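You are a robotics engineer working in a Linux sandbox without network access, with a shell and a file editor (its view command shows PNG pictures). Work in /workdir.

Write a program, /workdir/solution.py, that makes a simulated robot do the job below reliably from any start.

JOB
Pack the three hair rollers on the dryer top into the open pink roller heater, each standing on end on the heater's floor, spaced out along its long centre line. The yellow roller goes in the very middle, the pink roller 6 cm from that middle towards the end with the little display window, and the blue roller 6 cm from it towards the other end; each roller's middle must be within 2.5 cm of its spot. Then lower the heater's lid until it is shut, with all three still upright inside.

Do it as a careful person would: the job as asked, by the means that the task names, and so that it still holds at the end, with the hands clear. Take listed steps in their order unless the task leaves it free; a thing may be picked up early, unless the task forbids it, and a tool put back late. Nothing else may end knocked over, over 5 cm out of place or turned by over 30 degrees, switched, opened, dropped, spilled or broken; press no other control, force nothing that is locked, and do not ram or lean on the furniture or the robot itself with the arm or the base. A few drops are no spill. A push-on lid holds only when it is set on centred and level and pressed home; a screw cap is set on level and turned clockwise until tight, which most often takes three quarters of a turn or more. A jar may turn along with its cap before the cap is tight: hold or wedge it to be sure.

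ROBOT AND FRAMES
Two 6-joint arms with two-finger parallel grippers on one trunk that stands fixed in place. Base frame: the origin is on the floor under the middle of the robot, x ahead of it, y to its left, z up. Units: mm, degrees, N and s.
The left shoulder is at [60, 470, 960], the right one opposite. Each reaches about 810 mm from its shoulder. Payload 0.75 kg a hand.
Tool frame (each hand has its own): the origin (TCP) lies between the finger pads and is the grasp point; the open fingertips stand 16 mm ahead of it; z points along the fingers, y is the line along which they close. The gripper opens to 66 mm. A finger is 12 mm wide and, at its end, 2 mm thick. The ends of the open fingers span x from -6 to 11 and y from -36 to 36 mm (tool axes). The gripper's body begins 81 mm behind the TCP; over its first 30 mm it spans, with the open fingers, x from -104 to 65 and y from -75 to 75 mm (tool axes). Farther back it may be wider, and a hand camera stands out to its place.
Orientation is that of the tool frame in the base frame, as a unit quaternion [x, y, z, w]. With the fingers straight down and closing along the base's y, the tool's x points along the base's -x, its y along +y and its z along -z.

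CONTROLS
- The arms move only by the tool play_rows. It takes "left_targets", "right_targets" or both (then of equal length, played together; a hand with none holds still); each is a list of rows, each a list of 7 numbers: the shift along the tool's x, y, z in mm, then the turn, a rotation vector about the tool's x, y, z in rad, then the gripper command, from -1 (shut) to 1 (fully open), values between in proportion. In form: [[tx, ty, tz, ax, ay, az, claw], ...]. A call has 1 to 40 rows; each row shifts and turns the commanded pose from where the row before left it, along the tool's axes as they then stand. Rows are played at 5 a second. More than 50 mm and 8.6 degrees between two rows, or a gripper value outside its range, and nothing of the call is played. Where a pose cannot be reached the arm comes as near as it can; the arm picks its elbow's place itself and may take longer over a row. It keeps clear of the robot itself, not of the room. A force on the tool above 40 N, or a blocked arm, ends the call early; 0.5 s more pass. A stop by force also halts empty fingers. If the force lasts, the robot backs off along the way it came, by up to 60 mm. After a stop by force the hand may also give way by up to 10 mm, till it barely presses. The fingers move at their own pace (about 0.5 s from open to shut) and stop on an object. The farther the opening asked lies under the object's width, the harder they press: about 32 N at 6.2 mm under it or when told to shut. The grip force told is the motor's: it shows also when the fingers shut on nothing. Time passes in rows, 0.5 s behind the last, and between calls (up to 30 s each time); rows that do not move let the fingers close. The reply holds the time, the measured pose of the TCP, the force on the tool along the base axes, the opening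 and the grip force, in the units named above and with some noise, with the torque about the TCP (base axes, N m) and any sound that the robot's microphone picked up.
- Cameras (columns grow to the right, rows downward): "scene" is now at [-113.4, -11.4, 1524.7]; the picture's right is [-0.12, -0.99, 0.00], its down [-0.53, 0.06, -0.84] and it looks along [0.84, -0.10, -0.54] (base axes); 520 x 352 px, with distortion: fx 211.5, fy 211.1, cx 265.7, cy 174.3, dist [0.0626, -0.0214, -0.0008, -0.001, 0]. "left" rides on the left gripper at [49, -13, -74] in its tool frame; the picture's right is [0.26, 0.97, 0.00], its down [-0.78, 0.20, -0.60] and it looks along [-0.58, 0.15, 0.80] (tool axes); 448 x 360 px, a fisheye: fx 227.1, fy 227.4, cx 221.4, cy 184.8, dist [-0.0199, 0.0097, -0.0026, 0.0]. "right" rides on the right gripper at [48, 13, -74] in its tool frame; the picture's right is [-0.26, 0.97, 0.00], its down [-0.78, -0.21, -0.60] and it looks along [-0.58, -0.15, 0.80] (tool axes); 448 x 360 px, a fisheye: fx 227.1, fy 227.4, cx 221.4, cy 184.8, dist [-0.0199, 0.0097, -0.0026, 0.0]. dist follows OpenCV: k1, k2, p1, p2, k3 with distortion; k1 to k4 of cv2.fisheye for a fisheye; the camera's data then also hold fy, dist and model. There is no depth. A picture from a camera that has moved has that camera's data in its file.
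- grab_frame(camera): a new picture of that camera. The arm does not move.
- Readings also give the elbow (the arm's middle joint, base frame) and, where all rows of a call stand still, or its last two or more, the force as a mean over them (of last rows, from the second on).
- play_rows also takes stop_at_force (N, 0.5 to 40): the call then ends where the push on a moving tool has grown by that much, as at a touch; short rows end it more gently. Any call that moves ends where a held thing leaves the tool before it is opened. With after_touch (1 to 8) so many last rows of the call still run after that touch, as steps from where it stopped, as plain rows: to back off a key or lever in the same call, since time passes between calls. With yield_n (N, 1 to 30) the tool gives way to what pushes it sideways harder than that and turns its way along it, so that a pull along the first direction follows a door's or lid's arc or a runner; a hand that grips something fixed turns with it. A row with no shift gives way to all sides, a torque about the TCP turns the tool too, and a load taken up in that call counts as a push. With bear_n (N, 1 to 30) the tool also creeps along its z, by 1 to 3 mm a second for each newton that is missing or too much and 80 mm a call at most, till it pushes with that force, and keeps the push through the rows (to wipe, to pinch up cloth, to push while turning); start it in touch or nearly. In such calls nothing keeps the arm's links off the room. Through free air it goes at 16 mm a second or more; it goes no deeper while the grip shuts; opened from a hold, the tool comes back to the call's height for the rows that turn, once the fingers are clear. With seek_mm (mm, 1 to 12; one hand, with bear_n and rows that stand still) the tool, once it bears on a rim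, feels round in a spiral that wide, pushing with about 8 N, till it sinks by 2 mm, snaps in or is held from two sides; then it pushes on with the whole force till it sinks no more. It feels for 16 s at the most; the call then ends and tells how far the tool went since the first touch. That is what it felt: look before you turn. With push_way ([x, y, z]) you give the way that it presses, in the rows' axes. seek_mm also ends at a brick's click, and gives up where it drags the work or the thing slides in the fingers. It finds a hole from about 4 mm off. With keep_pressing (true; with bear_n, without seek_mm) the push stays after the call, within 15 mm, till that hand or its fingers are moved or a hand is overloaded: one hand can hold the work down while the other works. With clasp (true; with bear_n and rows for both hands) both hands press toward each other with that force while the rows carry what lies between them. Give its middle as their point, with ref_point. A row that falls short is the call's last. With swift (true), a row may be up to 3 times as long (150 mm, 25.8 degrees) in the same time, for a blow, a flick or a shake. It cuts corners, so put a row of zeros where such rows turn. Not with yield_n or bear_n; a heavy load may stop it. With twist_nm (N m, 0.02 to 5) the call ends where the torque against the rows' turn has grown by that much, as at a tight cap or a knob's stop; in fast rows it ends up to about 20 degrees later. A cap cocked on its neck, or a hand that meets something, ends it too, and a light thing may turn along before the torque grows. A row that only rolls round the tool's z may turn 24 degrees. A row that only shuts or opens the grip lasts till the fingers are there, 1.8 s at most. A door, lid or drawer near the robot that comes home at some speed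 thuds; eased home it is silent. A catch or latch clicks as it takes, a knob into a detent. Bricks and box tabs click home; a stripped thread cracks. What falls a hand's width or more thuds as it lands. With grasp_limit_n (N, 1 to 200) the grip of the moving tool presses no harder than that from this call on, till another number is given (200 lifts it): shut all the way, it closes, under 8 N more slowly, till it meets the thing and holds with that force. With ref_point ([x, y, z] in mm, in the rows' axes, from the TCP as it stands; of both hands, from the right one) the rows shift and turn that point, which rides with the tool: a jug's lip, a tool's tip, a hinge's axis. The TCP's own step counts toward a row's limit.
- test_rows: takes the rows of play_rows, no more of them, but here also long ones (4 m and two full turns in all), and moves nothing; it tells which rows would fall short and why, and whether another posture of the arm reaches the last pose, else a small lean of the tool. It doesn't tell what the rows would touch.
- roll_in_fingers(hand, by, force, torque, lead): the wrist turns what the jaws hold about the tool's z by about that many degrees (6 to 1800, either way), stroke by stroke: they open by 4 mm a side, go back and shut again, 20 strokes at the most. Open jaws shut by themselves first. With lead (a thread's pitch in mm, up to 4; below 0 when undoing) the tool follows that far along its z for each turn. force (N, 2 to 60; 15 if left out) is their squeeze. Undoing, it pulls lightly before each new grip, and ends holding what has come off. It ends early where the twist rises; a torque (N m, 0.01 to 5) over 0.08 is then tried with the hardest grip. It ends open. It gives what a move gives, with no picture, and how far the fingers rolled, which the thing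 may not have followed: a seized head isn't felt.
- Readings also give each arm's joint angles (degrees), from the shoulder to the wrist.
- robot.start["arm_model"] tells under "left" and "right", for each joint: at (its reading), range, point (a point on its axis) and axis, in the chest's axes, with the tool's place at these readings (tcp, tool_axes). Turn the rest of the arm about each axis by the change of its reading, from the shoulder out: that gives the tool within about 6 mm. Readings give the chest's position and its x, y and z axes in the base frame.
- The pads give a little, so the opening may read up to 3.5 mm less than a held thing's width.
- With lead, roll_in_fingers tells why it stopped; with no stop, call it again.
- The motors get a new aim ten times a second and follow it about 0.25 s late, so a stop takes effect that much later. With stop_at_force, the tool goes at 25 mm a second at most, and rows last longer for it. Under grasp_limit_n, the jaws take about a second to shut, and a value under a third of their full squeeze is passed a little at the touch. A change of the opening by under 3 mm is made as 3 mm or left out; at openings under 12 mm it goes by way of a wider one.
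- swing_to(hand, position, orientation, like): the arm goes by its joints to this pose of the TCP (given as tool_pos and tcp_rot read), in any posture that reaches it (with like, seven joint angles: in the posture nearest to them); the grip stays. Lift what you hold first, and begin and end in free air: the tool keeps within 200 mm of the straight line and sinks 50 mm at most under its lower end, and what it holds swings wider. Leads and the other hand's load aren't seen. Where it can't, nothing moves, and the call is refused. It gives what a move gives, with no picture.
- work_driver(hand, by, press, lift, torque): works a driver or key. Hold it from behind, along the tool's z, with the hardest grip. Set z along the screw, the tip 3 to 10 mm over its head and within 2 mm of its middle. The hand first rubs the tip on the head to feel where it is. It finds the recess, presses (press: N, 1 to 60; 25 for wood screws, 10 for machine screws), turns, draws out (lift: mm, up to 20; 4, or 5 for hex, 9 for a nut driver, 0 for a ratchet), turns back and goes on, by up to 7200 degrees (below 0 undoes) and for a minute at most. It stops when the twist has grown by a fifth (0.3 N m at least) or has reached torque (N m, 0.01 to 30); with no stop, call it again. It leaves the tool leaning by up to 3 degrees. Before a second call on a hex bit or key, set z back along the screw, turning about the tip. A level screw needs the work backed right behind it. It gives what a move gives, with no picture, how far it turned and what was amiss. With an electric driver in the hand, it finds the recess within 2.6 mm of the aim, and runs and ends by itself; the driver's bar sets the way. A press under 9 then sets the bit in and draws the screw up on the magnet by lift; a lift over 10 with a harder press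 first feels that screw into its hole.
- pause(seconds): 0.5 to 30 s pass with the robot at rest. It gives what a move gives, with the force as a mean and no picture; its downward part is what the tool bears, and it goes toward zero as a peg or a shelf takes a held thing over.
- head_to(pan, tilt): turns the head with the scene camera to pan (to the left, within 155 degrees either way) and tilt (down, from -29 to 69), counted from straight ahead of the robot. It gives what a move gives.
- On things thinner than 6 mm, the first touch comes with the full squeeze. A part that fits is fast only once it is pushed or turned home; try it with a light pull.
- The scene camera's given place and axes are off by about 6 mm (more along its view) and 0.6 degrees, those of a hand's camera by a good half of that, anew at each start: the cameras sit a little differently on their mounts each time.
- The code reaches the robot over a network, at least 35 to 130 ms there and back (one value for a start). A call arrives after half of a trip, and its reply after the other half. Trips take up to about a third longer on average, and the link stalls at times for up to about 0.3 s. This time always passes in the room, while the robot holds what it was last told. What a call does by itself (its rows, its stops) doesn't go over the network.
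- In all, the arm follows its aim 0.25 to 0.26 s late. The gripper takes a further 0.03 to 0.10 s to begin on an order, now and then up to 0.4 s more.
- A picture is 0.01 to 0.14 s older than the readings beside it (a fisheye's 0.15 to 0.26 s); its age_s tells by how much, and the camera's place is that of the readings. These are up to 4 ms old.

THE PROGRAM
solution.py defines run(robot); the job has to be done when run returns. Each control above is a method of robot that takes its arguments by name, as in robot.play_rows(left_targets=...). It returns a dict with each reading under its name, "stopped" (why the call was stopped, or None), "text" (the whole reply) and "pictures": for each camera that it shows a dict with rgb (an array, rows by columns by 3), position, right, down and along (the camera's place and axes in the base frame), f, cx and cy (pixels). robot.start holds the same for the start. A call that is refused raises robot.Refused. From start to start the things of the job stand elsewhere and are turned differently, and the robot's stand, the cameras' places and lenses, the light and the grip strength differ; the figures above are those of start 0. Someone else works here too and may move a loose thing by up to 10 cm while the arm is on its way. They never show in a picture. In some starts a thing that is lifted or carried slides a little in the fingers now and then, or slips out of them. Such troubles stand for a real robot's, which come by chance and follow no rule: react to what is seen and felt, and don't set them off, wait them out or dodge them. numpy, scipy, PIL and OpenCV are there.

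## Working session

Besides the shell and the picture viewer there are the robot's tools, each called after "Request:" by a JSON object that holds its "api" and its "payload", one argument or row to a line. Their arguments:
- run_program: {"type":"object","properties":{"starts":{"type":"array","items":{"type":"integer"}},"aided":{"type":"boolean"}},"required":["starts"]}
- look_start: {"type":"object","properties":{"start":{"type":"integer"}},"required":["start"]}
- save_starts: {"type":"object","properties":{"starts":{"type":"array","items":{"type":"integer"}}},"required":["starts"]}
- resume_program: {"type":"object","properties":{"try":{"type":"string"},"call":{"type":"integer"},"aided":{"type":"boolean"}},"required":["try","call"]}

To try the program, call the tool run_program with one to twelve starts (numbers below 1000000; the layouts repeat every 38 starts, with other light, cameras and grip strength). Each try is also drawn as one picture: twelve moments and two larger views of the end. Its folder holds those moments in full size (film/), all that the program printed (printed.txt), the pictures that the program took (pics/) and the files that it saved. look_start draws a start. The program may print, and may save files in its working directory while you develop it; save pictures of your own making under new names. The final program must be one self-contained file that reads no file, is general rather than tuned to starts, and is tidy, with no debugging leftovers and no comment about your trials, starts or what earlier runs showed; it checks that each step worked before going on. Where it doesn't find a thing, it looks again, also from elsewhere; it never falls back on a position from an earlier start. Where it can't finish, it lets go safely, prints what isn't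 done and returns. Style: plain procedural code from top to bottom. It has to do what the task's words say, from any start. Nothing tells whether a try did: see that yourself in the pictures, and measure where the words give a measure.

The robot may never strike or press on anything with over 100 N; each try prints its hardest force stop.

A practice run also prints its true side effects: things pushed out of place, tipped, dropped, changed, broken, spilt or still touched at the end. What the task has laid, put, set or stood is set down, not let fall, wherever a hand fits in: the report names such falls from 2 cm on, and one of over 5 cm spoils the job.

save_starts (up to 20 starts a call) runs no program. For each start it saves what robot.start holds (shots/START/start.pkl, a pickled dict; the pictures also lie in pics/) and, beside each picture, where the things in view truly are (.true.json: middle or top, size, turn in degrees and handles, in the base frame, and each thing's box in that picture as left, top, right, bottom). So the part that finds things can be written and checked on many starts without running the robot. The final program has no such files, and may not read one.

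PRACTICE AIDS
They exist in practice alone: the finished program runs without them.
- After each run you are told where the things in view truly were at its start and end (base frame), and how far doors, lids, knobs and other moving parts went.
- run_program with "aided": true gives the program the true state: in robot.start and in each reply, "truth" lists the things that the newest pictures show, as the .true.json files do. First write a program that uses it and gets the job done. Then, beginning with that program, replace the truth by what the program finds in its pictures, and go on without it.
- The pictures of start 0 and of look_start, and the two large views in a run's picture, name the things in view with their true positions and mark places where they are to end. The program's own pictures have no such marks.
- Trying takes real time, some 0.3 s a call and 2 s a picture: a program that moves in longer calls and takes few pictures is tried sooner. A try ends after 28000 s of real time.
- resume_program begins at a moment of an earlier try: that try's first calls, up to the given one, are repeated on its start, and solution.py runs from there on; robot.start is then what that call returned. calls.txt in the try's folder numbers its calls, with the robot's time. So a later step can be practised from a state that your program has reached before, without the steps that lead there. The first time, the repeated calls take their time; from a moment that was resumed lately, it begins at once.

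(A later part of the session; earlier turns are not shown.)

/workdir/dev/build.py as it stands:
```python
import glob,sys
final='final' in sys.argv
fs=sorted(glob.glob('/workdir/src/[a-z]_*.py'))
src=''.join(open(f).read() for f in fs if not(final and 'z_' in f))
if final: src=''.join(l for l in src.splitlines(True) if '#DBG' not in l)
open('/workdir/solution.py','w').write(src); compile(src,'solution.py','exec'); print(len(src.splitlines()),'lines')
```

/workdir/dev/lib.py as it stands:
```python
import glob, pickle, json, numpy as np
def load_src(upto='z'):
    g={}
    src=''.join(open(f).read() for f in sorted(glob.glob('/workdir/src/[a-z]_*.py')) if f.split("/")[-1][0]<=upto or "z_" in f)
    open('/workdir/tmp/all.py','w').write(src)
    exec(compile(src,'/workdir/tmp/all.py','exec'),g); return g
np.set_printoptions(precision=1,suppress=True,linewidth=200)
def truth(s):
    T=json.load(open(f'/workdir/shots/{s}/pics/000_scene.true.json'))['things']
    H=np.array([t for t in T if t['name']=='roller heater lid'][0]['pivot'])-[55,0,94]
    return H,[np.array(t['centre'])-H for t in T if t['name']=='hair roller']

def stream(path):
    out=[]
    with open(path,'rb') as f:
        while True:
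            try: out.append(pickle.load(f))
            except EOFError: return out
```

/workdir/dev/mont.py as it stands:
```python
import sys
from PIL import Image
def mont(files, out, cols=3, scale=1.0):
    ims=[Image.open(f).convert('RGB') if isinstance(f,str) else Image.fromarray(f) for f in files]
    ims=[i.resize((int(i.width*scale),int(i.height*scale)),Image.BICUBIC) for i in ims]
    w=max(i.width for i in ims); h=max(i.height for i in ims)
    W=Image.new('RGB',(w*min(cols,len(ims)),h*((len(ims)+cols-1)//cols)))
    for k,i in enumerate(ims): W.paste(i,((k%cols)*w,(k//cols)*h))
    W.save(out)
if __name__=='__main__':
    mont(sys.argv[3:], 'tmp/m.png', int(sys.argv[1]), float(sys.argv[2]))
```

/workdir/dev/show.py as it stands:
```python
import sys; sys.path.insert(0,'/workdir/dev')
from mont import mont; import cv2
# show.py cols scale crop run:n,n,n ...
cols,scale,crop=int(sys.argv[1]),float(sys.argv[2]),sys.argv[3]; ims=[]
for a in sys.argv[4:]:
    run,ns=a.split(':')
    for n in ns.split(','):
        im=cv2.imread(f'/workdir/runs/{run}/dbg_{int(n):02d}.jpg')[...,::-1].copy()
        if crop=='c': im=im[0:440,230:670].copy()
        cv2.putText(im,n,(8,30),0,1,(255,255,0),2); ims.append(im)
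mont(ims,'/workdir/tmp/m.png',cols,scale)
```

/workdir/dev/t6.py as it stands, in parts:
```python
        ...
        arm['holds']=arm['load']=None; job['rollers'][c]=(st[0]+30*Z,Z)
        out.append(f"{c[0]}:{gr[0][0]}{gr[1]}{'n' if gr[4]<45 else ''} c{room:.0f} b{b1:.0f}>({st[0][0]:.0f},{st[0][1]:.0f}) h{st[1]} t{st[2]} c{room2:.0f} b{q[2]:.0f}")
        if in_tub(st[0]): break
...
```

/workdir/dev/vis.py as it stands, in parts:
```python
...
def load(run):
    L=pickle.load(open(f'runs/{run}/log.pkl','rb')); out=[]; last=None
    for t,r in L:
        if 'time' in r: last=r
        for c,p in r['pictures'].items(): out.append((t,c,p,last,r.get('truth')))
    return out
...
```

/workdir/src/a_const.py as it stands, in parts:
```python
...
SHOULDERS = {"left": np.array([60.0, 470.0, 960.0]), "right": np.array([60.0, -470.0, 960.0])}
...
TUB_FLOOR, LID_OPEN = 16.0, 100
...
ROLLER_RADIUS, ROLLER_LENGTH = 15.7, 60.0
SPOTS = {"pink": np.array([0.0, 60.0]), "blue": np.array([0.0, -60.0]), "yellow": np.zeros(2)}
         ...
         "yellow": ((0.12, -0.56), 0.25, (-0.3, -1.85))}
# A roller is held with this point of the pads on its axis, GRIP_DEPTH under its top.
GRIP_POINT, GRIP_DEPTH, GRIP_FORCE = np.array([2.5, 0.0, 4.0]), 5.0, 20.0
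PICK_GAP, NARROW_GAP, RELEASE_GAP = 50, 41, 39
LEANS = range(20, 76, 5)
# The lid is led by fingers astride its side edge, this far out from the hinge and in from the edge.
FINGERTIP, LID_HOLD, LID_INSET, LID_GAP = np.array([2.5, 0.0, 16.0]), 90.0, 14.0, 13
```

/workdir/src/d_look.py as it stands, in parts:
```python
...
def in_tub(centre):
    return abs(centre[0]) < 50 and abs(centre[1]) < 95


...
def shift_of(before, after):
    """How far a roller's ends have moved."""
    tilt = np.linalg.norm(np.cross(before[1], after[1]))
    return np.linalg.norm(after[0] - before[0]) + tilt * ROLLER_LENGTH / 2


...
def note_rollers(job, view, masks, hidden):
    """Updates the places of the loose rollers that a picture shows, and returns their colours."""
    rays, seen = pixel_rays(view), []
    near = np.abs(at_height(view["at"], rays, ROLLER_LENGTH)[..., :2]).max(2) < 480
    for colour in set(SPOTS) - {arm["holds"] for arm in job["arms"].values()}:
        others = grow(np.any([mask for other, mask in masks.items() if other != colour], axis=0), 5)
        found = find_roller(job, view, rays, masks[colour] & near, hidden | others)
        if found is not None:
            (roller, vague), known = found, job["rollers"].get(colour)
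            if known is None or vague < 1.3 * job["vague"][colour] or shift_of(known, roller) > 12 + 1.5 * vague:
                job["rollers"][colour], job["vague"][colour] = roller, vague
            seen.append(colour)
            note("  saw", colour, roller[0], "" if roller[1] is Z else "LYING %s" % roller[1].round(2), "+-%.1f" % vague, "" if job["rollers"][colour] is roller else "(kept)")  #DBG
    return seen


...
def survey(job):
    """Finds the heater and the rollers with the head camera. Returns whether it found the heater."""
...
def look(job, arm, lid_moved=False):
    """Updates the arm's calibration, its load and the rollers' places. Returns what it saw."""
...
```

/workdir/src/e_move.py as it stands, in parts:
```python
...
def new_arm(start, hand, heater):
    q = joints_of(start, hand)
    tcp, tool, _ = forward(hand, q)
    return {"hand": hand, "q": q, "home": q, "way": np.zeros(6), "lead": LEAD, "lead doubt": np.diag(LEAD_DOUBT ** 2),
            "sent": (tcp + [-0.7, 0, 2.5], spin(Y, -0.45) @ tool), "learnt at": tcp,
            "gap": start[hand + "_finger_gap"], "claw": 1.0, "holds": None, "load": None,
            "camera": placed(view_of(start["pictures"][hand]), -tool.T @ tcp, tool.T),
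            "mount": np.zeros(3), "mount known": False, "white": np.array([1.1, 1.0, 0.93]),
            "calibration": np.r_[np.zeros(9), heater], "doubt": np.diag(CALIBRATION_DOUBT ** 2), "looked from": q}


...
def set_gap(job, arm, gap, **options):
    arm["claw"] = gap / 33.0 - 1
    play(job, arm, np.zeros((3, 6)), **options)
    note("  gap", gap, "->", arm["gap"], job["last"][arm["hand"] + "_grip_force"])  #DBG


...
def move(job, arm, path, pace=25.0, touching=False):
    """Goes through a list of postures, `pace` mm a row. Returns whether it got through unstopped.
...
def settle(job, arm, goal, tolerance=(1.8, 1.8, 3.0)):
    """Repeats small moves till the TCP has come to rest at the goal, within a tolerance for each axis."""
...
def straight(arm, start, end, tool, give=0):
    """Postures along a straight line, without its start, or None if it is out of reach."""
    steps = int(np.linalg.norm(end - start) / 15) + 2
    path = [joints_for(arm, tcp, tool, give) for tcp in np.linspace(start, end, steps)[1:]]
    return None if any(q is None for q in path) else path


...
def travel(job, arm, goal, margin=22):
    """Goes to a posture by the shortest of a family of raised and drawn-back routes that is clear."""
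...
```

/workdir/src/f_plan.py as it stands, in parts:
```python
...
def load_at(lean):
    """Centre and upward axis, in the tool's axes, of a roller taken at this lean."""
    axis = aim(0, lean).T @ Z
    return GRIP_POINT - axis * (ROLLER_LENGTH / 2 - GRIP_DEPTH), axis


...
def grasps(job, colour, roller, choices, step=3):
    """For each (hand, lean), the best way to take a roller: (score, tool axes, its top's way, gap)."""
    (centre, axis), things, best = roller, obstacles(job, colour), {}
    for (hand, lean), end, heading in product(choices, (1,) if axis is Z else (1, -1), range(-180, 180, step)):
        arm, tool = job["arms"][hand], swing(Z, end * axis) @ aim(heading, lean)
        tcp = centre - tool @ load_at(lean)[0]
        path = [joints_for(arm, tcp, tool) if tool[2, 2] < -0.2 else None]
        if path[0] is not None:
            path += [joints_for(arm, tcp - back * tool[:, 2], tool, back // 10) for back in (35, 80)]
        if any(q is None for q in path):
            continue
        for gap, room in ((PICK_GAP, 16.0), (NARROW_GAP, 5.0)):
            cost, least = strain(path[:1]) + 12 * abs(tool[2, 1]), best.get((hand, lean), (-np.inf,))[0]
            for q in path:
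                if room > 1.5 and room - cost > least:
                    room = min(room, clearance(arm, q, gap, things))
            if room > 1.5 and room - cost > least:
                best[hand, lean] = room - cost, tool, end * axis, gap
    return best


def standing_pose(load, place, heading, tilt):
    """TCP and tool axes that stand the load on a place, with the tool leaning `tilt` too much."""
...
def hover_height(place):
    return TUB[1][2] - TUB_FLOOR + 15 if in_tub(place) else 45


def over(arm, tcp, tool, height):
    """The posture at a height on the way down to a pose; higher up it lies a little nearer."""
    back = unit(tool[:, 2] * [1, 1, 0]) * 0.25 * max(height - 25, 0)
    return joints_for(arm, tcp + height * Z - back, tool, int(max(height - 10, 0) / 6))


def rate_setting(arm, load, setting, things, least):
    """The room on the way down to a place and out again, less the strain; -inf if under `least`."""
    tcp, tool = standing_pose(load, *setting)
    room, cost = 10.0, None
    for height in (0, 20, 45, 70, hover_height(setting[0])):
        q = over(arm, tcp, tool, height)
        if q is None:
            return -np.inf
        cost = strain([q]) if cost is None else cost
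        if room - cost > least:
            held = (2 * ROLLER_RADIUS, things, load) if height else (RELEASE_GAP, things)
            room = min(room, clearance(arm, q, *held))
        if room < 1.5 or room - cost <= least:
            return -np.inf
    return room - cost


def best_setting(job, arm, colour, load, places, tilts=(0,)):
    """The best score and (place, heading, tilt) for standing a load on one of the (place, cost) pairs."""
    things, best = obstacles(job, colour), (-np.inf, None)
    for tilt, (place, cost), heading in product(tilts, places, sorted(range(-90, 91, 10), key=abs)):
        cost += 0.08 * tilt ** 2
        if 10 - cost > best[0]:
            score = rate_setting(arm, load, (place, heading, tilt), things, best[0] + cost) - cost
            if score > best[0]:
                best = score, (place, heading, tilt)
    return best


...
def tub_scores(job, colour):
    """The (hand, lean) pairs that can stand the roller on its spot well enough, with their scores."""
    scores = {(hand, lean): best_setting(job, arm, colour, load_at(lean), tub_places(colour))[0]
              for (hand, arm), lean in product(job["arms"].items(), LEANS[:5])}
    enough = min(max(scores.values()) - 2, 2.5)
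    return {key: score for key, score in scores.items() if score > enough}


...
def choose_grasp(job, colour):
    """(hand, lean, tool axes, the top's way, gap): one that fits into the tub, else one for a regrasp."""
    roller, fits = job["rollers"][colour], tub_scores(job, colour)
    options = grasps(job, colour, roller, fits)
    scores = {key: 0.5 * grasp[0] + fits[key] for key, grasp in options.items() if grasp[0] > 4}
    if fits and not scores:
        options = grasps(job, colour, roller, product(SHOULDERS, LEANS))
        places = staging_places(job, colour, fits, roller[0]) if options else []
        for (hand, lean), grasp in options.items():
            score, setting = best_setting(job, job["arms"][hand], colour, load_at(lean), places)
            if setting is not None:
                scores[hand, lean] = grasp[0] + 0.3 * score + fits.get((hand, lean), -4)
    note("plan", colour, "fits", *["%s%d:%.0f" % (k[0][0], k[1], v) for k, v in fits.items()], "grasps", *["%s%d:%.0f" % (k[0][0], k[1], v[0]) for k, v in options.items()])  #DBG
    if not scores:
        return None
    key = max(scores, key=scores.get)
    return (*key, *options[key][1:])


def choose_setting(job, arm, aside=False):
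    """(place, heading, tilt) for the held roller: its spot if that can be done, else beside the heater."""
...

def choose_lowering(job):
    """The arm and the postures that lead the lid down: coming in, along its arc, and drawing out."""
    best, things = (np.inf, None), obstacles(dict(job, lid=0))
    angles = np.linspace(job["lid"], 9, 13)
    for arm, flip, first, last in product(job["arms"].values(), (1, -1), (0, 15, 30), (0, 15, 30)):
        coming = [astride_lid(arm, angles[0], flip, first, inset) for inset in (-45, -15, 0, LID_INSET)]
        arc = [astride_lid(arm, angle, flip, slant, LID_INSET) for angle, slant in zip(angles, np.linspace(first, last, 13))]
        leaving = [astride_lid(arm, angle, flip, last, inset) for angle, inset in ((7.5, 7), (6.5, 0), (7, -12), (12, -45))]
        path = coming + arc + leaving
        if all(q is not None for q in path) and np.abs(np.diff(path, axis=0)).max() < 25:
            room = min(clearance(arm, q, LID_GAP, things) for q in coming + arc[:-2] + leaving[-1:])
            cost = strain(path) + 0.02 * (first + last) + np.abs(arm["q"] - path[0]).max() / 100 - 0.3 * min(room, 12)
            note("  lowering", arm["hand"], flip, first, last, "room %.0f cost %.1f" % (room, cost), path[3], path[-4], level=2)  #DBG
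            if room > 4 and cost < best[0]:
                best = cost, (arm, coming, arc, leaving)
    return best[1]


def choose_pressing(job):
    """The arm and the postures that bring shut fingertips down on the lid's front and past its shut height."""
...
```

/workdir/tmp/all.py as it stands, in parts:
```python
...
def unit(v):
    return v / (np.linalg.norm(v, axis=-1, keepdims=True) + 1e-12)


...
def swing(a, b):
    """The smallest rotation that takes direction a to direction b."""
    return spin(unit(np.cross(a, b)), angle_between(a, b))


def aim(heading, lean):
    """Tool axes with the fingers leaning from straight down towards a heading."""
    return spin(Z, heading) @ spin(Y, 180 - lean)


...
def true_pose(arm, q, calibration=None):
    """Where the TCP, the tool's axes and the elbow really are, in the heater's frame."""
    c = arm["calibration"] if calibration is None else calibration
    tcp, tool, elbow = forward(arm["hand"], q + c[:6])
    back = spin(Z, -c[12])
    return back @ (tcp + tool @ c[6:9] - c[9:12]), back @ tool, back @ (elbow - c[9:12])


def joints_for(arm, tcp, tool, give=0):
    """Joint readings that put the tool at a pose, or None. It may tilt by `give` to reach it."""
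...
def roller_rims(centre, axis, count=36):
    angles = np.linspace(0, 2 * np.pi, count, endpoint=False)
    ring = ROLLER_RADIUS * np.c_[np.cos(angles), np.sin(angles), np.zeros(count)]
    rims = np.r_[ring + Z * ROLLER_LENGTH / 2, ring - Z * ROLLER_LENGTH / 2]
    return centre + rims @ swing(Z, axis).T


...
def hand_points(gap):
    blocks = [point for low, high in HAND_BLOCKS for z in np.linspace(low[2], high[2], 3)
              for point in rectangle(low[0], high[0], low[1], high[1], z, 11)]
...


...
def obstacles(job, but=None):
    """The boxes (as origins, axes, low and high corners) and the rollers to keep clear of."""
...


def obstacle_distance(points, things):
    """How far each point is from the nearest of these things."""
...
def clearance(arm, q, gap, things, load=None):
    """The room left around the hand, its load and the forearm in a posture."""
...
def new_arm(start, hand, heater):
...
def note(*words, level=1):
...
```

```bash
cd /workdir && cat > dev/t15.py <<'E'
import sys,time; sys.path.insert(0,'dev')
from lib import *; g=load_src('f'); globals().update(g)
d=pickle.load(open('shots/0/start.pkl','rb'))
job={'arms':{},'rollers':{},'vague':{},'lid':100,'room':(np.zeros(3),np.eye(3))}
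things=obstacles(job)
arm=new_arm(d,'right',np.r_[540,-110,915,0]); r=np.array([107,-52,30.])
for gz,depth in ((4,5),(9,5),(4,12)):
  for lean in (60,65,70,75,78):
    out=[]
    for h in range(84,103,3):
        tool=aim(h,lean); axis=tool.T@Z; tcp=r-tool@(np.array([2.5,0,gz])-axis*(30-depth))
        q=joints_for(arm,tcp,tool)
        if q is not None:
            P=hand_points(41); D=obstacle_distance(tcp+P@tool.T,things); k=D.argmin()
            out.append('h%d c%.1f b%.0f %s'%(h,D[k],q[2],(tcp+tool@P[k]).round().astype(int)))
    print(gz,depth,lean,*out,sep=' | ')
E
python3 dev/t15.py
```

```text
4 | 5 | 60 | h84 c-1.7 b22 [ 56 -82 101]
4 | 5 | 65 | h84 c-1.9 b27 [ 56 -85  98] | h87 c-1.9 b18 [ 58 -85 105]
4 | 5 | 70 | h84 c-1.2 b30 [ 56 -86 101] | h87 c-1.5 b22 [ 58 -89 101]
4 | 5 | 75 | h84 c-1.4 b33 [ 55 -90  98] | h87 c-1.1 b25 [ 57 -93  98]
4 | 5 | 78 | h84 c-1.1 b34 [ 55 -92  95] | h87 c-0.8 b27 [ 57 -95  95] | h90 c1.5 b17 [ 60 -98  95]
9 | 5 | 60 | h84 c-1.6 b23 [ 55 -90  97]
9 | 5 | 65 | h84 c-1.1 b27 [ 55 -90 100] | h87 c-2.0 b19 [ 58 -89 107]
9 | 5 | 70 | h84 c-1.4 b31 [ 55 -94  96] | h87 c-2.0 b23 [ 57 -94 103]
9 | 5 | 75 | h84 c-0.7 b34 [ 55 -95  99] | h87 c-1.6 b26 [ 57 -98  99]
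9 | 5 | 78 | h84 c-0.9 b35 [ 55 -97  97] | h87 c0.2 b28 [  57 -100   97] | h90 c3.1 b18 [  60 -102   97]
4 | 12 | 60 | h84 c-2.2 b23 [ 57 -78 101]
4 | 12 | 65 | h84 c-2.2 b28 [ 56 -82  98] | h87 c-2.2 b19 [ 56 -95  97]
4 | 12 | 70 | h84 c-0.2 b31 [ 56 -86  94] | h87 c-0.3 b23 [ 58 -89  94]
4 | 12 | 75 | h84 c-0.1 b33 [ 55 -94  76] | h87 c2.3 b26 [ 57 -95  83]
4 | 12 | 78 | h84 c-0.2 b34 [ 55 -96  73] | h87 c1.4 b27 [ 129 -135    1] | h90 c1.4 b17 [ 133 -133    1]
```

```bash
cd /workdir && python3 - <<'E'
def sub(path, old, new):
    s=open(path).read(); assert s.count(old)==1,(path,old[:60],s.count(old)); open(path,'w').write(s.replace(old,new))
a='src/a_const.py'
sub(a,'''# A roller is held with this point of the pads on its axis, GRIP_DEPTH under its top.
GRIP_POINT, GRIP_DEPTH, GRIP_FORCE = np.array([2.5, 0.0, 4.0]), 5.0, 20.0
''','''# A roller is held with this point of the pads on its axis, a little under its top. Only a hand that
# leans little fits into the tub; one that leans more grips deeper, and is followed by a regrasp.
GRIP_POINT, GRIP_FORCE = np.array([2.5, 0.0, 4.0]), 20.0
GRIP_DEPTHS = {lean: 7.0 if lean <= 40 else 11.0 for lean in range(20, 76, 5)}
TUB_LEANS = range(20, 41, 5)
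''')
sub(a,"LEANS = range(20, 76, 5)\n# The lid","# The lid")
f='src/f_plan.py'
sub(f,"ROLLER_LENGTH / 2 - GRIP_DEPTH)","ROLLER_LENGTH / 2 - GRIP_DEPTHS[lean])")
sub(f,"LEANS[:5]","TUB_LEANS"); sub(f,"product(SHOULDERS, LEANS)","product(SHOULDERS, GRIP_DEPTHS)")
sub(f,"(score, tool axes, its top's way, gap)","(score, tool axes, gap)")
sub(f,"room - cost, tool, end * axis, gap","room - cost, tool, gap")
sub(f,"(hand, lean, tool axes, the top's way, gap)","(hand, lean, tool axes, gap)")
sub(f,'''            if room > 1.5 and room - cost > least:
                best''','''            if room > 1 and room - cost > least:
                best''')
sub(f,"                if room > 1.5 and room - cost > least:","                if room > 1 and room - cost > least:")
sub('dev/t6.py',"gr[4],","gr[3],"); sub('dev/t6.py',"gr[4]<45","gr[3]<45")
E
cat > src/g_steps.py <<'E'


# ---------------------------------------------------------------- the steps of the job

def is_packed(job, colour):
    centre, axis = job["rollers"].get(colour, (None, None))
    return axis is Z and in_tub(centre) and np.linalg.norm(centre[:2] - SPOTS[colour]) < 21


def forget(job, colour):
    """Drops a roller's place, keeping it only as a hint of where to look first."""
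    if colour in job["rollers"]:
        job["hints"][colour] = job["rollers"].pop(colour)[0]


def is_parked(arm):
    return np.abs(arm["q"] - arm["home"]).max() < 4


def park(job, but=None):
    """Takes the arms back to where they began, so that the dryer top is free for the other one."""
    return all([is_parked(arm) or travel(job, arm, arm["home"], 40) for arm in job["arms"].values() if arm is not but])


def find_heater(job):
    """Looks for the heater with the head camera, if need be with the arms away and the head turned."""
    if survey(job) or (park(job) and survey(job)):
        return True
    for pan, tilt in ((0, 35), (-25, 35), (25, 35)):
        job["robot"].head_to(pan=pan, tilt=tilt)
        if survey(job):
            return True
    return False


def look_at(job, arm, point, heading, distance=250, **options):
    """Looks at a point with a hand camera, if the arm can get there with room to spare."""
    tool = aim(heading, 28)
    tcp = point - distance * aim(heading, 40)[:, 2] - tool @ arm["camera"]["at"]
    goal = joints_for(arm, tcp, tool, 15)
    if goal is None or clearance(arm, goal, arm["gap"], obstacles(job)) < 25:
        return []
    return look(job, arm, **options) if park(job, arm) and travel(job, arm, goal, 40) else []


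def look_at_heater(job, arm, times, **options):
    """Looks at the heater from this arm's side and from the front. Returns whether it was seen."""
    side, sightings = np.sign(SHOULDERS[arm["hand"]][1]), 0
    for heading, distance in ((45, 300), (15, 230), (35, 260), (60, 260), (15, 320)):
        if sightings < times and not job["lost"]:
            sightings += "heater" in look_at(job, arm, np.array([-30, side * 20, 50]), -side * heading, distance, **options)
    return sightings > 0


def calibrate(job, arm):
    """Before an arm's first work, finds how it stands to the heater."""
    if not arm["calibrated"]:
        arm["calibrated"] = look_at_heater(job, arm, 2)
    return arm["calibrated"]


def search(job, colour):
    """Looks for a roller with the head, then with the hands all round the heater and into it."""
    hint = job["hints"].get(colour, np.array([140, -60, 30]))
    if not in_tub(hint):
        survey(job)
    views = [(arm, np.array([x, np.sign(SHOULDERS[hand][1]) * y, 40]), -np.sign(SHOULDERS[hand][1]) * heading)
             for hand, arm in job["arms"].items()
             for x, y, heading in ((10, 30, 15), (10, -30, 15), (10, 0, 60), (130, 70, 75), (110, 130, 45), (0, 200, 15),
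                                   (-130, 0, 30), (-120, 170, 10), (200, 180, 40), (50, 320, 0))]
    while views and colour not in job["rollers"] and not job["lost"]:
        costs = [np.linalg.norm(point - hint) + 80 * is_parked(arm) for arm, point, _ in views]
        arm, point, heading = views.pop(int(np.argmin(costs)))
        if arm["gap"] < PICK_GAP - 3:
            set_gap(job, arm, 66)
        if calibrate(job, arm) and colour not in job["rollers"]:
            look_at(job, arm, point, heading, 220)
    if colour not in job["rollers"] and park(job):
        survey(job)
    return colour in job["rollers"]


def back_out(job, arm, distance):
    """Draws the hand back along its fingers."""
    tcp, tool, _ = true_pose(arm, arm["q"])
    path = straight(arm, tcp, tcp - distance * tool[:, 2], tool, 15)
    return path is not None and move(job, arm, path, pace=10)


def still_holds(job, arm):
    """Whether the roller is still between the fingers. If it has gone, it is left to come to rest."""
    if arm["holds"] is not None and arm["gap"] < 18:
        print("The", arm["holds"], "roller slipped out of the fingers.")
        job["hints"][arm["holds"]] = true_pose(arm, arm["q"])[0] * [1, 1, 0]
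        arm["holds"] = arm["load"] = None
        job["robot"].pause(seconds=3)
    return arm["holds"] is not None


def pick(job, colour, hand, lean, tool, gap):
    """Takes a roller and lifts it, looking at it twice on the way in. Returns whether it is held."""
    arm, planned, (held_at, up) = job["arms"][hand], job["rollers"][colour], load_at(lean)
    note("PICK", colour, hand, lean, tool[:, 2].round(2), gap, planned[0])  #DBG

    def stand_off(back):
        centre, axis = job["rollers"][colour]
        turned = swing(tool @ up, axis * np.sign(axis @ tool @ up)) @ tool
        return joints_for(arm, centre - turned @ (held_at + back * Z), turned, 3 + back // 10)

    set_gap(job, arm, gap)
    if not (park(job, arm) and travel(job, arm, stand_off(80))):
        return False
    for stages in ((70, 50, 32), (22, 10, 0)):
        job["vague"][colour] = np.inf
        if colour not in look(job, arm):
            forget(job, colour)
            return False
        path = [stand_off(back) for back in stages]
        if shift_of(planned, job["rollers"][colour]) > (12 if gap == PICK_GAP else 5) or any(q is None for q in path):
            return False
        if not (move(job, arm, path, pace=9) and settle(job, arm, path[-1])):
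            back_out(job, arm, 60)
            return False
    tcp, reached, _ = true_pose(arm, arm["q"])
    centre, axis = job["rollers"][colour]
    forget(job, colour)
    set_gap(job, arm, 0, grasp_limit_n=GRIP_FORCE)
    if not 20 < arm["gap"] < 2 * ROLLER_RADIUS + 3:
        set_gap(job, arm, gap)
        back_out(job, arm, 80)
        look(job, arm)
        return False
    arm["holds"] = colour
    arm["load"] = (centre - tcp) @ reached * [1, 0, 1], unit(axis @ reached * [1, 0, 1] * np.sign(axis @ reached @ up))
    note("  expected load", *arm["load"], "nominal", held_at)  #DBG
    path = [over(arm, tcp, reached, height) for height in np.linspace(0, hover_height(centre), 5)[1:]]
    move(job, arm, [q for q in path if q is not None] or [arm["q"]], pace=12)
    if still_holds(job, arm):
        look(job, arm)
    return arm["holds"] is not None


def set_down(job, arm, place, heading, tilt):
    """Stands the held roller on a place. Returns False if it has to start anew or has lost it."""
    colour, planned, hover = arm["holds"], arm["load"], hover_height(place)

    def postures(*heights):
        pose = standing_pose(arm["load"], place, heading, tilt)
        path = [over(arm, *pose, height) for height in heights]
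        return [] if any(q is None for q in path) else path

    if not travel(job, arm, postures(hover)[0]):
        return False
    for heights in (np.linspace(hover, 22, 6), (22, 14, 7)):
        if not still_holds(job, arm):
            return False
        look(job, arm)
        if job["lost"] or np.linalg.norm(np.cross(planned[1], arm["load"][1])) > 0.05 or not postures(*heights):
            return False
        if heights[0] == hover and not settle(job, arm, postures(hover)[0], (3, 3, 8)):
            return False
        if not (move(job, arm, postures(*heights)[1:], pace=9) and settle(job, arm, postures(*heights)[-1], (1.8, 1.8, 5))):
            return False
    for _ in range(3):
        if not (still_holds(job, arm) and postures(0, -2)):
            return False
        move(job, arm, postures(-2), pace=3, touching=True)
        if true_pose(arm, arm["q"])[0][2] < true_pose(arm, postures(0)[0])[0][2] + 1.5:
            break
    let_go(job, arm)
    job["hints"][colour] = place
    return colour in look(job, arm)


def let_go(job, arm):
    set_gap(job, arm, RELEASE_GAP)
    arm["holds"] = arm["load"] = None
    back_out(job, arm, 100)


def carry(job, arm, aside=False):
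    """Sets down what the hand holds, on its spot if it can. Returns whether the hand is empty."""
    for attempt in range(6):
        if still_holds(job, arm) and (not job["lost"] or find_heater(job)):
            setting = choose_setting(job, arm, aside or attempt > 3)
            if setting is not None:
                set_down(job, arm, *setting)
    return not still_holds(job, arm)


def bring(job, colour):
    """Takes one roller to its spot, or to a place for a regrasp. Returns False if it finds no way."""
    if colour not in job["rollers"]:
        return search(job, colour) or job["lost"]
    grasp = choose_grasp(job, colour)
    if grasp is None:
        return False
    arm = job["arms"][grasp[0]]
    if not arm["calibrated"]:
        return calibrate(job, arm) or job["lost"]
    return not pick(job, colour, *grasp) or carry(job, arm)


def confirm_packing(job):
    """Looks afresh at each roller in the tub. Returns whether all three stand on their spots."""
    for colour in SPOTS:
        forget(job, colour)
    look_at_heater(job, min(job["arms"].values(), key=is_parked), 1)
    return all((colour in job["rollers"] or search(job, colour)) and is_packed(job, colour) for colour in SPOTS)


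def pack_rollers(job):
    """Packs the outer rollers first, as that leaves the fingers most room. Returns whether all are in."""
    stuck = []
    for _ in range(40):
        if job["lost"] and not find_heater(job):
            return False
        waiting = [colour for colour in SPOTS if not is_packed(job, colour)]
        if not waiting and confirm_packing(job):
            return True
        if waiting:
            colour = min(waiting, key=lambda colour: (stuck.count(colour), colour in job["rollers"]))
            if stuck.count(colour) > 1 or any(arm["holds"] for arm in job["arms"].values()):
                return False
            if not bring(job, colour):
                stuck.append(colour)
                forget(job, colour)
    return False


def lower_lid(job):
    """Leads the lid down between the fingers till only a fingertip's thickness is left."""
    plan = choose_lowering(job)
    if plan is None or not calibrate(job, plan[0]):
        return
    arm = plan[0]
    set_gap(job, arm, 36)
    if not (park(job, arm) and travel(job, arm, plan[1][0])):
        return
    look(job, arm)
    plan = choose_lowering(job, [arm])
    if plan is None or job["lost"]:
        return
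    _, coming, arc, leaving = plan
    if move(job, arm, coming, pace=9) and settle(job, arm, coming[-1]):
        look(job, arm)  #DBG
        set_gap(job, arm, LID_GAP)
        if move(job, arm, arc[1:], pace=12) and settle(job, arm, arc[-1], (3, 3, 2)):
            job["lid"] = 6
            look(job, arm)  #DBG
            move(job, arm, leaving, pace=5)
            note("  sound", job["last"]["text"][-200:])  #DBG
            look(job, arm)  #DBG
            return
    back_out(job, arm, 60)


def press_lid(job):
    """Presses the lid's front down with shut fingertips. Returns whether they got to its shut height."""
    plan = choose_pressing(job)
    if plan is None or not calibrate(job, plan[0]):
        return False
    arm, path = plan
    set_gap(job, arm, 0)
    if not (park(job, arm) and travel(job, arm, path[0]) and move(job, arm, path[1:3], pace=8)):
        return False
    move(job, arm, path[3:], pace=3, touching=True)
    short = true_pose(arm, arm["q"])[0][2] - true_pose(arm, path[3])[0][2]
    note("  pressed, short by %.1f" % short, job["last"]["text"][-200:])  #DBG
    look(job, arm)  #DBG
    move(job, arm, path[2::-1], pace=10)
    set_gap(job, arm, 66)
    return short < 4


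def shut_lid(job):
    """Lowers the lid, presses it home and looks at it after each. Returns whether it is shut."""
    for _ in range(6):
        if job["lost"] and not find_heater(job):
            return False
        home = press_lid(job) if job["lid"] < 20 else lower_lid(job)
        arm = min(job["arms"].values(), key=is_parked)
        set_gap(job, arm, 66)
        if look_at_heater(job, arm, 1, lid_moved=True) and home and job["lid"] <= 3:
            return True
    return False


def finish(job):
    """Sets down anything that is still held and takes the hands away."""
    for arm in job["arms"].values():
        if not carry(job, arm, aside=True):
            tcp, tool, _ = true_pose(arm, arm["q"])
            points, things = tcp + np.r_[hand_points(30), roller_rims(*arm["load"])] @ tool.T, obstacles(job)
            drop = next(drop for drop in range(0, 900, 2) if obstacle_distance(points - drop * Z, things).min() < 0)
            move(job, arm, straight(arm, tcp, tcp - drop * Z, tool, 15) or [arm["q"]], pace=8, touching=True)
            let_go(job, arm)
    park(job)
E
cat > src/y_run.py <<'E'


def run(robot):
    job = {"robot": robot, "arms": {}, "rollers": {}, "vague": {}, "hints": {}, "lid": LID_OPEN,
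           "room": (np.zeros(3), np.eye(3)), "lost": True}
    packed = shut = False
    try:
        if find_heater(job):
            job["arms"] = {hand: new_arm(robot.start, hand, job["heater"]) for hand in SHOULDERS}
            packed = pack_rollers(job)
            shut = packed and shut_lid(job)
    except robot.Refused as refusal:
        print("The robot refused a call:", refusal)
    try:
        finish(job)
    except robot.Refused as refusal:
        print("The hands could not be taken away:", refusal)
    if job["lost"]:
        print("The heater could not be found.")
    for colour in SPOTS:
        if not (packed or is_packed(job, colour)):
            print("Not done: the", colour, "roller was not seen standing on its spot.")
    print("Done: the rollers are packed and the lid is shut." if shut else "Not done: the lid is not shut.")
E
python3 - <<'E'
def sub(path, old, new):
    s=open(path).read(); assert s.count(old)==1,(path,old[:60],s.count(old)); open(path,'w').write(s.replace(old,new))
sub('/workdir/src/f_plan.py','def choose_lowering(job):','def choose_lowering(job, arms):')
sub('/workdir/src/f_plan.py','product(job["arms"].values(), (1, -1), (0, 15, 30)','product(arms, (1, -1), (0, 15, 30)')
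sub('/workdir/src/g_steps.py','choose_lowering(job)\n','choose_lowering(job, job["arms"].values())\n')
sub('/workdir/dev/t6.py','choose_lowering(job)','choose_lowering(job,job["arms"].values())')
sub('/workdir/src/e_move.py','"mount known": False, ','"mount known": False, "calibrated": False, ')
sub('/workdir/src/d_look.py','for colour in set(SPOTS) - {arm["holds"] for arm in job["arms"].values()}:','for colour in sorted(set(SPOTS) - {arm["holds"] for arm in job["arms"].values()}):')
E
export OMP_NUM_THREADS=1 OPENBLAS_NUM_THREADS=1; (python3 dev/t6.py 0 0 9 14 & python3 dev/t6.py 0 32 33 21; wait); python3 dev/build.py
```

```text
0 p:r35 c39 b26>(5,49) h10 t-3 c10 b33 | b:r25 c39 b106>(0,-49) h-10 t0 c11 b47 | y:r70 c14 b26>(25,-170) h90 t0 c14 b65 | y:r25 c25 b70>(5,0) h50 t0 c5 b43 lid ('right', 40) right 10s
32 p:r30 c18 b34>(5,49) h10 t0 c10 b29 | b:r25 c39 b100>(0,-49) h-10 t0 c11 b47 | y:r75n c2 b26>(25,-170) h90 t-3 c12 b65 | y:r25 c25 b70>(5,0) h50 t0 c5 b43 lid ('right', 40) right 10s
33 p:r35 c28 b18>(5,49) h10 t-3 c10 b33 | b:r25 c39 b91>(0,-49) h-10 t0 c11 b47 | y:r70 c14 b17>(25,-170) h90 t0 c14 b65 | y:r25 c25 b70>(5,0) h50 t0 c5 b43 lid ('right', 40) right 10s
9 p:l25 c21 b90>(0,49) h10 t0 c11 b41 | b:r30 c22 b62>(-140,-170) h50 t0 c39 b99 | b:l35 c36 b34>(10,-49) h-10 t0 c10 b21 | y:r70 c13 b21>(-85,-170) h-30 t0 c11 b76 | y:l40 c16 b28>(0,0) h0 t0 c3 b47 lid ('left', 56) left 15s
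14 p:l30 c34 b95>(5,49) h10 t0 c10 b21 | b:r25 c17 b85>(0,-49) h-10 t0 c11 b28 | y:r40 c7 b51>(0,0) h0 t0 c3 b34 lid ('left', 50) right 6s
21 p:l30 c34 b95>(5,49) h10 t0 c10 b21 | b:r25 c39 b93>(0,-49) h-10 t0 c11 b28 | y:r70 c10 b27>(25,-170) h90 t0 c14 b78 | y:r25 c23 b70>(5,0) h50 t0 c5 b28 lid ('right', 53) right 11s
1419 lines
```

```bash
cd /workdir && python3 - <<'E'
def sub(path, old, new):
    s=open(path).read(); assert s.count(old)==1,(path,old[:60],s.count(old)); open(path,'w').write(s.replace(old,new))
f='src/f_plan.py'
sub(f,"room, cost = 10.0, None","room, cost = AMPLE_ROOM, None")
sub(f,"if 10 - cost > best[0]:","if AMPLE_ROOM - cost > best[0]:")
sub(f,"enough = min(max(scores.values()) - 2, 2.5)","enough = min(max(scores.values()) - 1.5, 2.5)")
sub('src/a_const.py',"PICK_GAP, NARROW_GAP, RELEASE_GAP = 50, 41, 39","PICK_GAP, NARROW_GAP, RELEASE_GAP, AMPLE_ROOM = 50, 41, 39, 7.5")
E
python3 dev/build.py
```

```text
1419 lines
```

Request:
{"api": "run_program", "payload": {
  "starts": [14,1]
}}

```text
start 14: the program ran to its end; ended at 235 s after 103 calls; force stops 0; side effects: none; picture: runs/011_start14/film.png
truly, at the start (base frame, mm): hair roller middle [399.0, 152.0, 945.0], turned -25.0 degrees; hair roller middle [585.0, -132.0, 945.0], turned 173.0 degrees; hair roller middle [431.0, -156.0, 945.0], turned -107.0 degrees; roller heater lid middle [556.0, -10.0, 1067.0], turned to 100.0 degrees (shut 0.0, open 100.0); washer lid middle [570.0, 702.0, 910.0], turned to -0.0 degrees (shut 0.0, open 100.0)
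truly, at the end (base frame, mm): roller heater lid middle [486.0, -10.0, 1010.0], turned to -0.0 degrees (shut 0.0, open 100.0); washer lid middle [570.0, 702.0, 910.0], turned to -0.0 degrees (shut 0.0, open 100.0)
truly, parts that move: roller heater lid turns from 0 (shut) to 100 (open) degrees: 100 at the start, -0 to 100 on the way, -0 at the end; washer lid turns from 0 (shut) to 100 (open) degrees: -0 at the start, -0 to -0 on the way, -0 at the end; roller heater start button slides from 0 (shut) to 3 (open) mm: -0 at the start, -0 to -0 on the way, -0 at the end; dryer heat dial turns from 0 (shut) to 110 (open) degrees: 110 at the start, 110 to 110 on the way, 110 at the end; dryer cycle dial turns from 0 (shut) to 240 (open) degrees: 0 at the start, 0 to 0 on the way, 0 at the end; dryer lint screen slides from 0 (shut) to 200 (open) mm: -0 at the start, -0 to -0 on the way, -0 at the end; dryer start button slides from 0 (shut) to 3 (open) mm: -0 at the start, -0 to -0 on the way, -0 at the end
Done: the rollers are packed and the lid is shut.

start 1: the program ran to its end; ended at 407 s after 193 calls; force stops 0; side effects: none; picture: runs/011_start1/film.png
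truly, at the start (base frame, mm): hair roller middle [423.0, 85.0, 945.0], turned -2.0 degrees; hair roller middle [430.0, -307.0, 945.0], turned -85.0 degrees; roller heater lid middle [606.0, -110.0, 1067.0], turned to 100.0 degrees (shut 0.0, open 100.0); roller heater start button middle [464.0, -185.0, 955.0], slid to -0.0 (shut 0.0, open 3.0); washer lid middle [620.0, 602.0, 910.0], turned to -0.0 degrees (shut 0.0, open 100.0)
truly, at the end (base frame, mm): hair roller middle [549.0, -57.0, 961.0], turned -54.0 degrees; hair roller middle [542.0, -163.0, 961.0], turned -117.0 degrees; roller heater lid middle [606.0, -110.0, 1067.0], turned to 100.0 degrees (shut 0.0, open 100.0); roller heater start button middle [464.0, -185.0, 955.0], slid to -0.0 (shut 0.0, open 3.0); washer lid middle [620.0, 602.0, 910.0], turned to -0.0 degrees (shut 0.0, open 100.0)
truly, parts that move: roller heater lid turns from 0 (shut) to 100 (open) degrees: 100 at the start, 100 to 100 on the way, 100 at the end; roller heater start button slides from 0 (shut) to 3 (open) mm: -0 at the start, -0 to -0 on the way, -0 at the end; washer lid turns from 0 (shut) to 100 (open) degrees: -0 at the start, -0 to -0 on the way, -0 at the end; dryer heat dial turns from 0 (shut) to 110 (open) degrees: 110 at the start, 110 to 110 on the way, 110 at the end; dryer cycle dial turns from 0 (shut) to 240 (open) degrees: 0 at the start, 0 to 0 on the way, 0 at the end; dryer lint screen slides from 0 (shut) to 200 (open) mm: -0 at the start, -0 to -0 on the way, -0 at the end; dryer start button slides from 0 (shut) to 3 (open) mm: -0 at the start, -0 to -0 on the way, -0 at the end
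Not done: the yellow roller was not seen standing on its spot.
Not done: the lid is not shut.
```

```bash
cd /workdir && tail -42 runs/011_start14/log.txt | cut -c1-260 | sed 's/ cal .*//; s/ dq .*gap/ gap/'; echo; tail -40 runs/011_start1/log.txt | cut -c1-200 | sed 's/ cal .*//; s/ dq .*gap/ gap/' | grep -v dbg
```

```text
  look left  76/106 shift [-0.8 -0.6 -2.9]
  (dbg 27)
  move left 17 t 202.7 at [-30.4 159.9 110.6] err [ 1.1 -0.  -0. ] gap 12.6 F [13.8, -5.7, -5.6]
  sound  1262.9]
left joints allow a turn about the tool's z of: [140.0, -200.0]
chest position: [0.1, -0.0, 960.1]
chest axes: [[1.0, 0.0, 0.0], [0.0, 1.0, 0.0], [0.0, 0.0, 1.0]]
head pan, tilt: [13.4, 38.9]
  look left  91/100 shift [-0.4 -0.1 -1.1]
  (dbg 28)
  gap 66 -> 66.0 0.1
  travel 1 vias, enough 30
  move left 25 t 210.2 at [-103.3  110.9  234.7] err [-0.6  0.2 -2.1] gap 66.0 F [1.0, 0.7, -8.5]
  lid scan [(0, 2.9), (2, 2.9), (4, 2.9), (6, 2.9), (8, 2.9), (10, 2.9), (12, 2.9), (15, 2.8), (20, 2.7), (40, 2.4), (70, 1.6), (100, 1.7)]
  look left  121/145 shift [-0.6  0.1  1. ]
  lid scan [(0, 1.7), (2, 1.7), (4, 1.7), (6, 1.7), (8, 1.7), (10, 1.7), (12, 1.7), (15, 1.6), (20, 1.6), (40, 1.1), (70, 0.6), (100, 0.7)]
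  LID 5
  (dbg 29)
  gap 0 -> 0.0 7.0
  travel 0 vias, enough 22
  move left 6 t 216.7 at [-42.2  29.5 168.7] err [ 0.3  0.8 -1.5] gap 0.0 F [-14.1, 18.5, -9.1]
  move left 9 t 219.5 at [-42.9  27.6 128.7] err [-0.5 -1.1  1.5] gap 0.0 F [17.4, -20.5, 6.8]
  move left 9 t 222.2 at [-41.9  28.7 115.9] err [ 0.6 -0.   6.7] gap 0.0 F [6.6, -6.4, 0.4]
  pressed, short by 0.7 t joints allow a turn about the tool's z of: [180.0, -160.0]
chest position: [0.1, -0.0, 960.1]
chest axes: [[1.0, 0.0, 0.0], [0.0, 1.0, 0.0], [0.0, 0.0, 1.0]]
head pan, tilt: [13.4, 38.9]
heard: thud
  look left  47/75 shift [-0.3 -0.5  0.5]
  (dbg 30)
  move left 10 t 225.3 at [-41.8  28.8 170.9] err [0.9 0.5 0.2] gap 0.0 F [-17.0, 19.8, -12.9]
  gap 66 -> 66.0 0.0
  gap 66 -> 66.0 0.1
  travel 0 vias, enough 40
  move left 6 t 230.3 at [-105.   109.8  235.5] err [-2.3 -0.9 -1.2] gap 66.0 F [12.4, -14.8, 9.3]
  lid scan [(0, 3.0), (2, 3.0), (4, 3.0), (6, 3.0), (8, 2.9), (10, 2.9), (12, 2.9), (15, 2.8), (20, 2.8), (40, 2.4), (70, 1.5), (100, 1.6)]
  look left  128/145 shift [-0.1  0.4 -0.1]
  lid scan [(0, 1.7), (2, 1.7), (4, 1.7), (6, 1.6), (8, 1.6), (10, 1.6), (12, 1.6), (15, 1.6), (20, 1.5), (40, 1.0), (70, 0.5), (100, 0.6)]
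  LID 1
  (dbg 31)
  travel 0 vias, enough 40
  move left 17 t 235.1 at [-187.   486.4  244.3] err [0.8 2.1 1.1] gap 66.0 F [10.9, -1.5, 8.7]

  travel 1 vias, enough 22
  move right 16 t 371.8 at [  73.3 -184.4  168.9] err [-0.5  0.   2.8] gap 49.5 F [-0.5, -0.5, -7.5]
  look right  43/47 shift [ 0.3 -0.   0.2]
  saw blue [  1.2 -50.3  46.8]  +-12.9 (kept)
  saw pink [ 7.  52.4 50.1]  +-10.9 (kept)
  saw yellow [154.  -74.2  28.7]  +-5.6 
plan yellow fits r20:4 r25:5 r30:6 r35:6 r40:5 grasps r55:0 r60:4 r65:13 r70:12 r75:5
PICK yellow right 65 [ 0.2  0.9 -0.4] 50 [154.  -74.2  28.7]
  gap 50 -> 49.5 0.0
  travel 0 vias, enough 22
  move right 12 t 379.9 at [ 134.5 -146.3   85. ] err [-0.1  0.4 -0.4] gap 49.5 F [-4.9, 0.1, 5.1]
  look right  8/44 shift [ 0.5 -0.1  0.1]
  saw yellow [153.9 -76.6  30.8]  +-2.9 
  move right 8 t 382.8 at [ 145.5 -107.3   66.5] err [-0.3 -0.2 -0.8] gap 49.5 F [-28.7, -4.8, -1.3]
  look right  7/35 shift [ 0.3 -0.1 -0. ]
scene [ 547.1 -120.7  919.9    0.2] 196 197
  saw blue [ -0.6 -53.5  45.9]  +-23.7 (kept)
  saw pink [14.6 52.5 46.1]  +-23.6 (kept)
  travel 1 vias, enough 33
  move right 19 t 388.6 at [  74.7 -184.5  163.9] err [ 1.  -0.1 -2.1] gap 49.5 F [1.0, -0.1, -8.0]
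  look right  39/41 shift [-0.3  0.3  0.2]
  saw pink [ 7.9 53.5 49.5]  +-10.9 (kept)
  saw yellow [153.8 -74.9  28.9]  +-5.5 
plan yellow fits r20:4 r25:5 r30:6 r35:6 r40:5 grasps r55:0 r60:5 r65:13 r70:12 r75:5
PICK yellow right 65 [ 0.2  0.9 -0.4] 50 [153.8 -74.9  28.9]
  gap 50 -> 49.5 0.0
  travel 0 vias, enough 22
  move right 12 t 397.3 at [ 134.  -148.3   84.8] err [-0.3 -0.8 -0.8] gap 49.5 F [-13.7, -1.8, 1.9]
  look right  7/44 shift [ 0.4 -0.   0.2]
  saw yellow [154.1 -75.5  29.8]  +-3.0 
  move right 9 t 400.3 at [ 144.7 -106.5   67.3] err [-1.2 -0.5  1. ] gap 49.5 F [-28.3, -4.8, -2.5]
  look right  7/35 shift [ 0.4 -0.2 -0.1]
  travel 2 vias, enough 33
  move right 25 t 406.9 at [-237.2 -359.8  243.5] err [ 1.9 -0.   1. ] gap 49.5 F [10.1, -1.7, 7.6]
```

View /workdir/runs/011_start14/film.png

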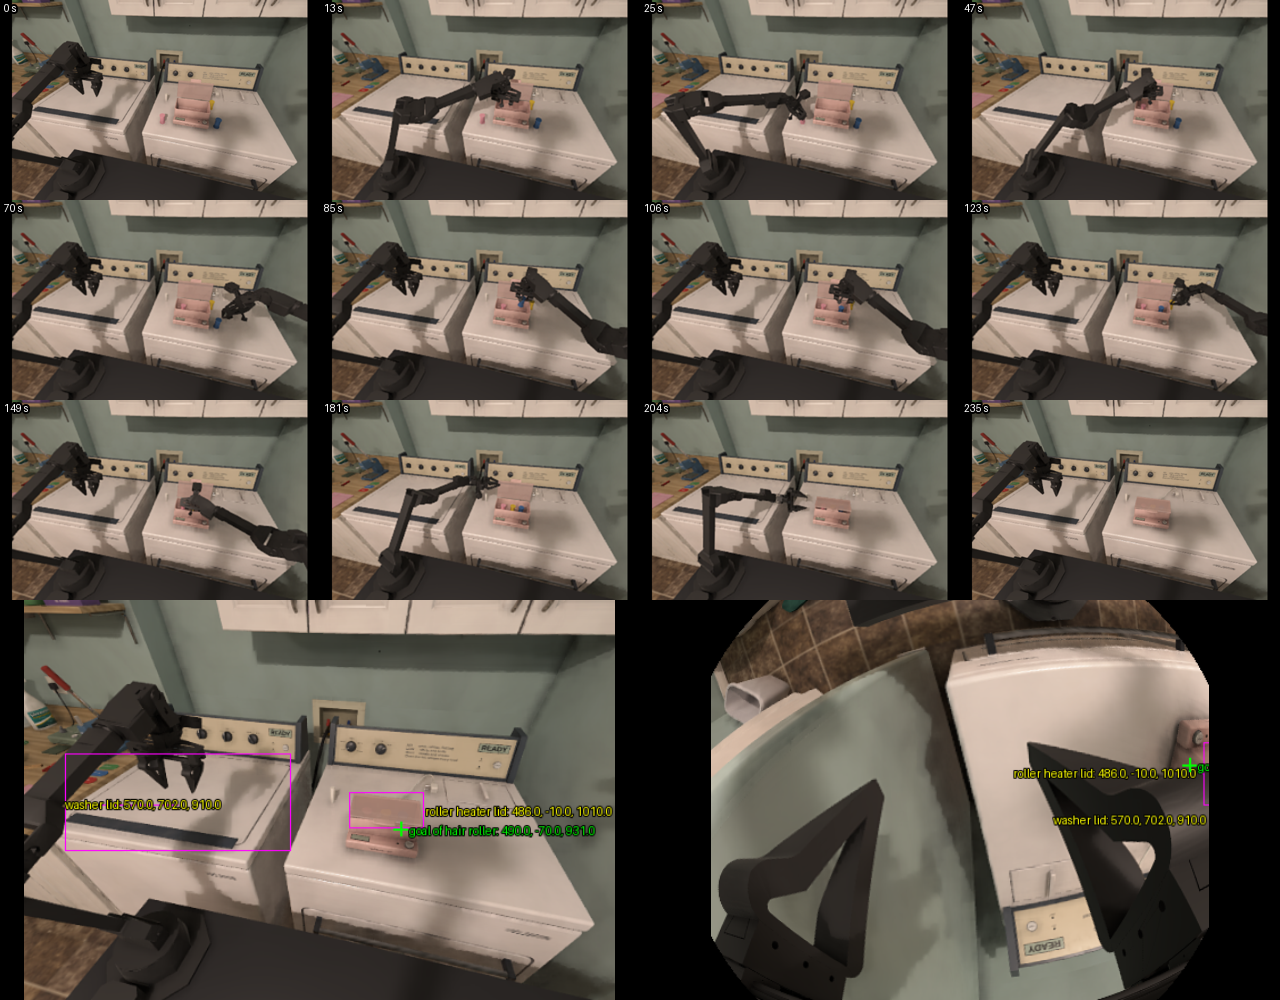

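```bash
cd /workdir && grep -n "dbg" runs/011_start1/log.txt | tail -3; python3 dev/show.py 3 0.5 - 011_start14:25,26,27,28,29,30,31 011_start1:$(ls runs/011_start1/dbg_* | tail -2 | sed 's/.*dbg_//; s/.jpg//' | tr '\n' ',' | sed 's/,$//')
```

```text
463:  (dbg 67)
471:  (dbg 68)
474:  (dbg 69)
```

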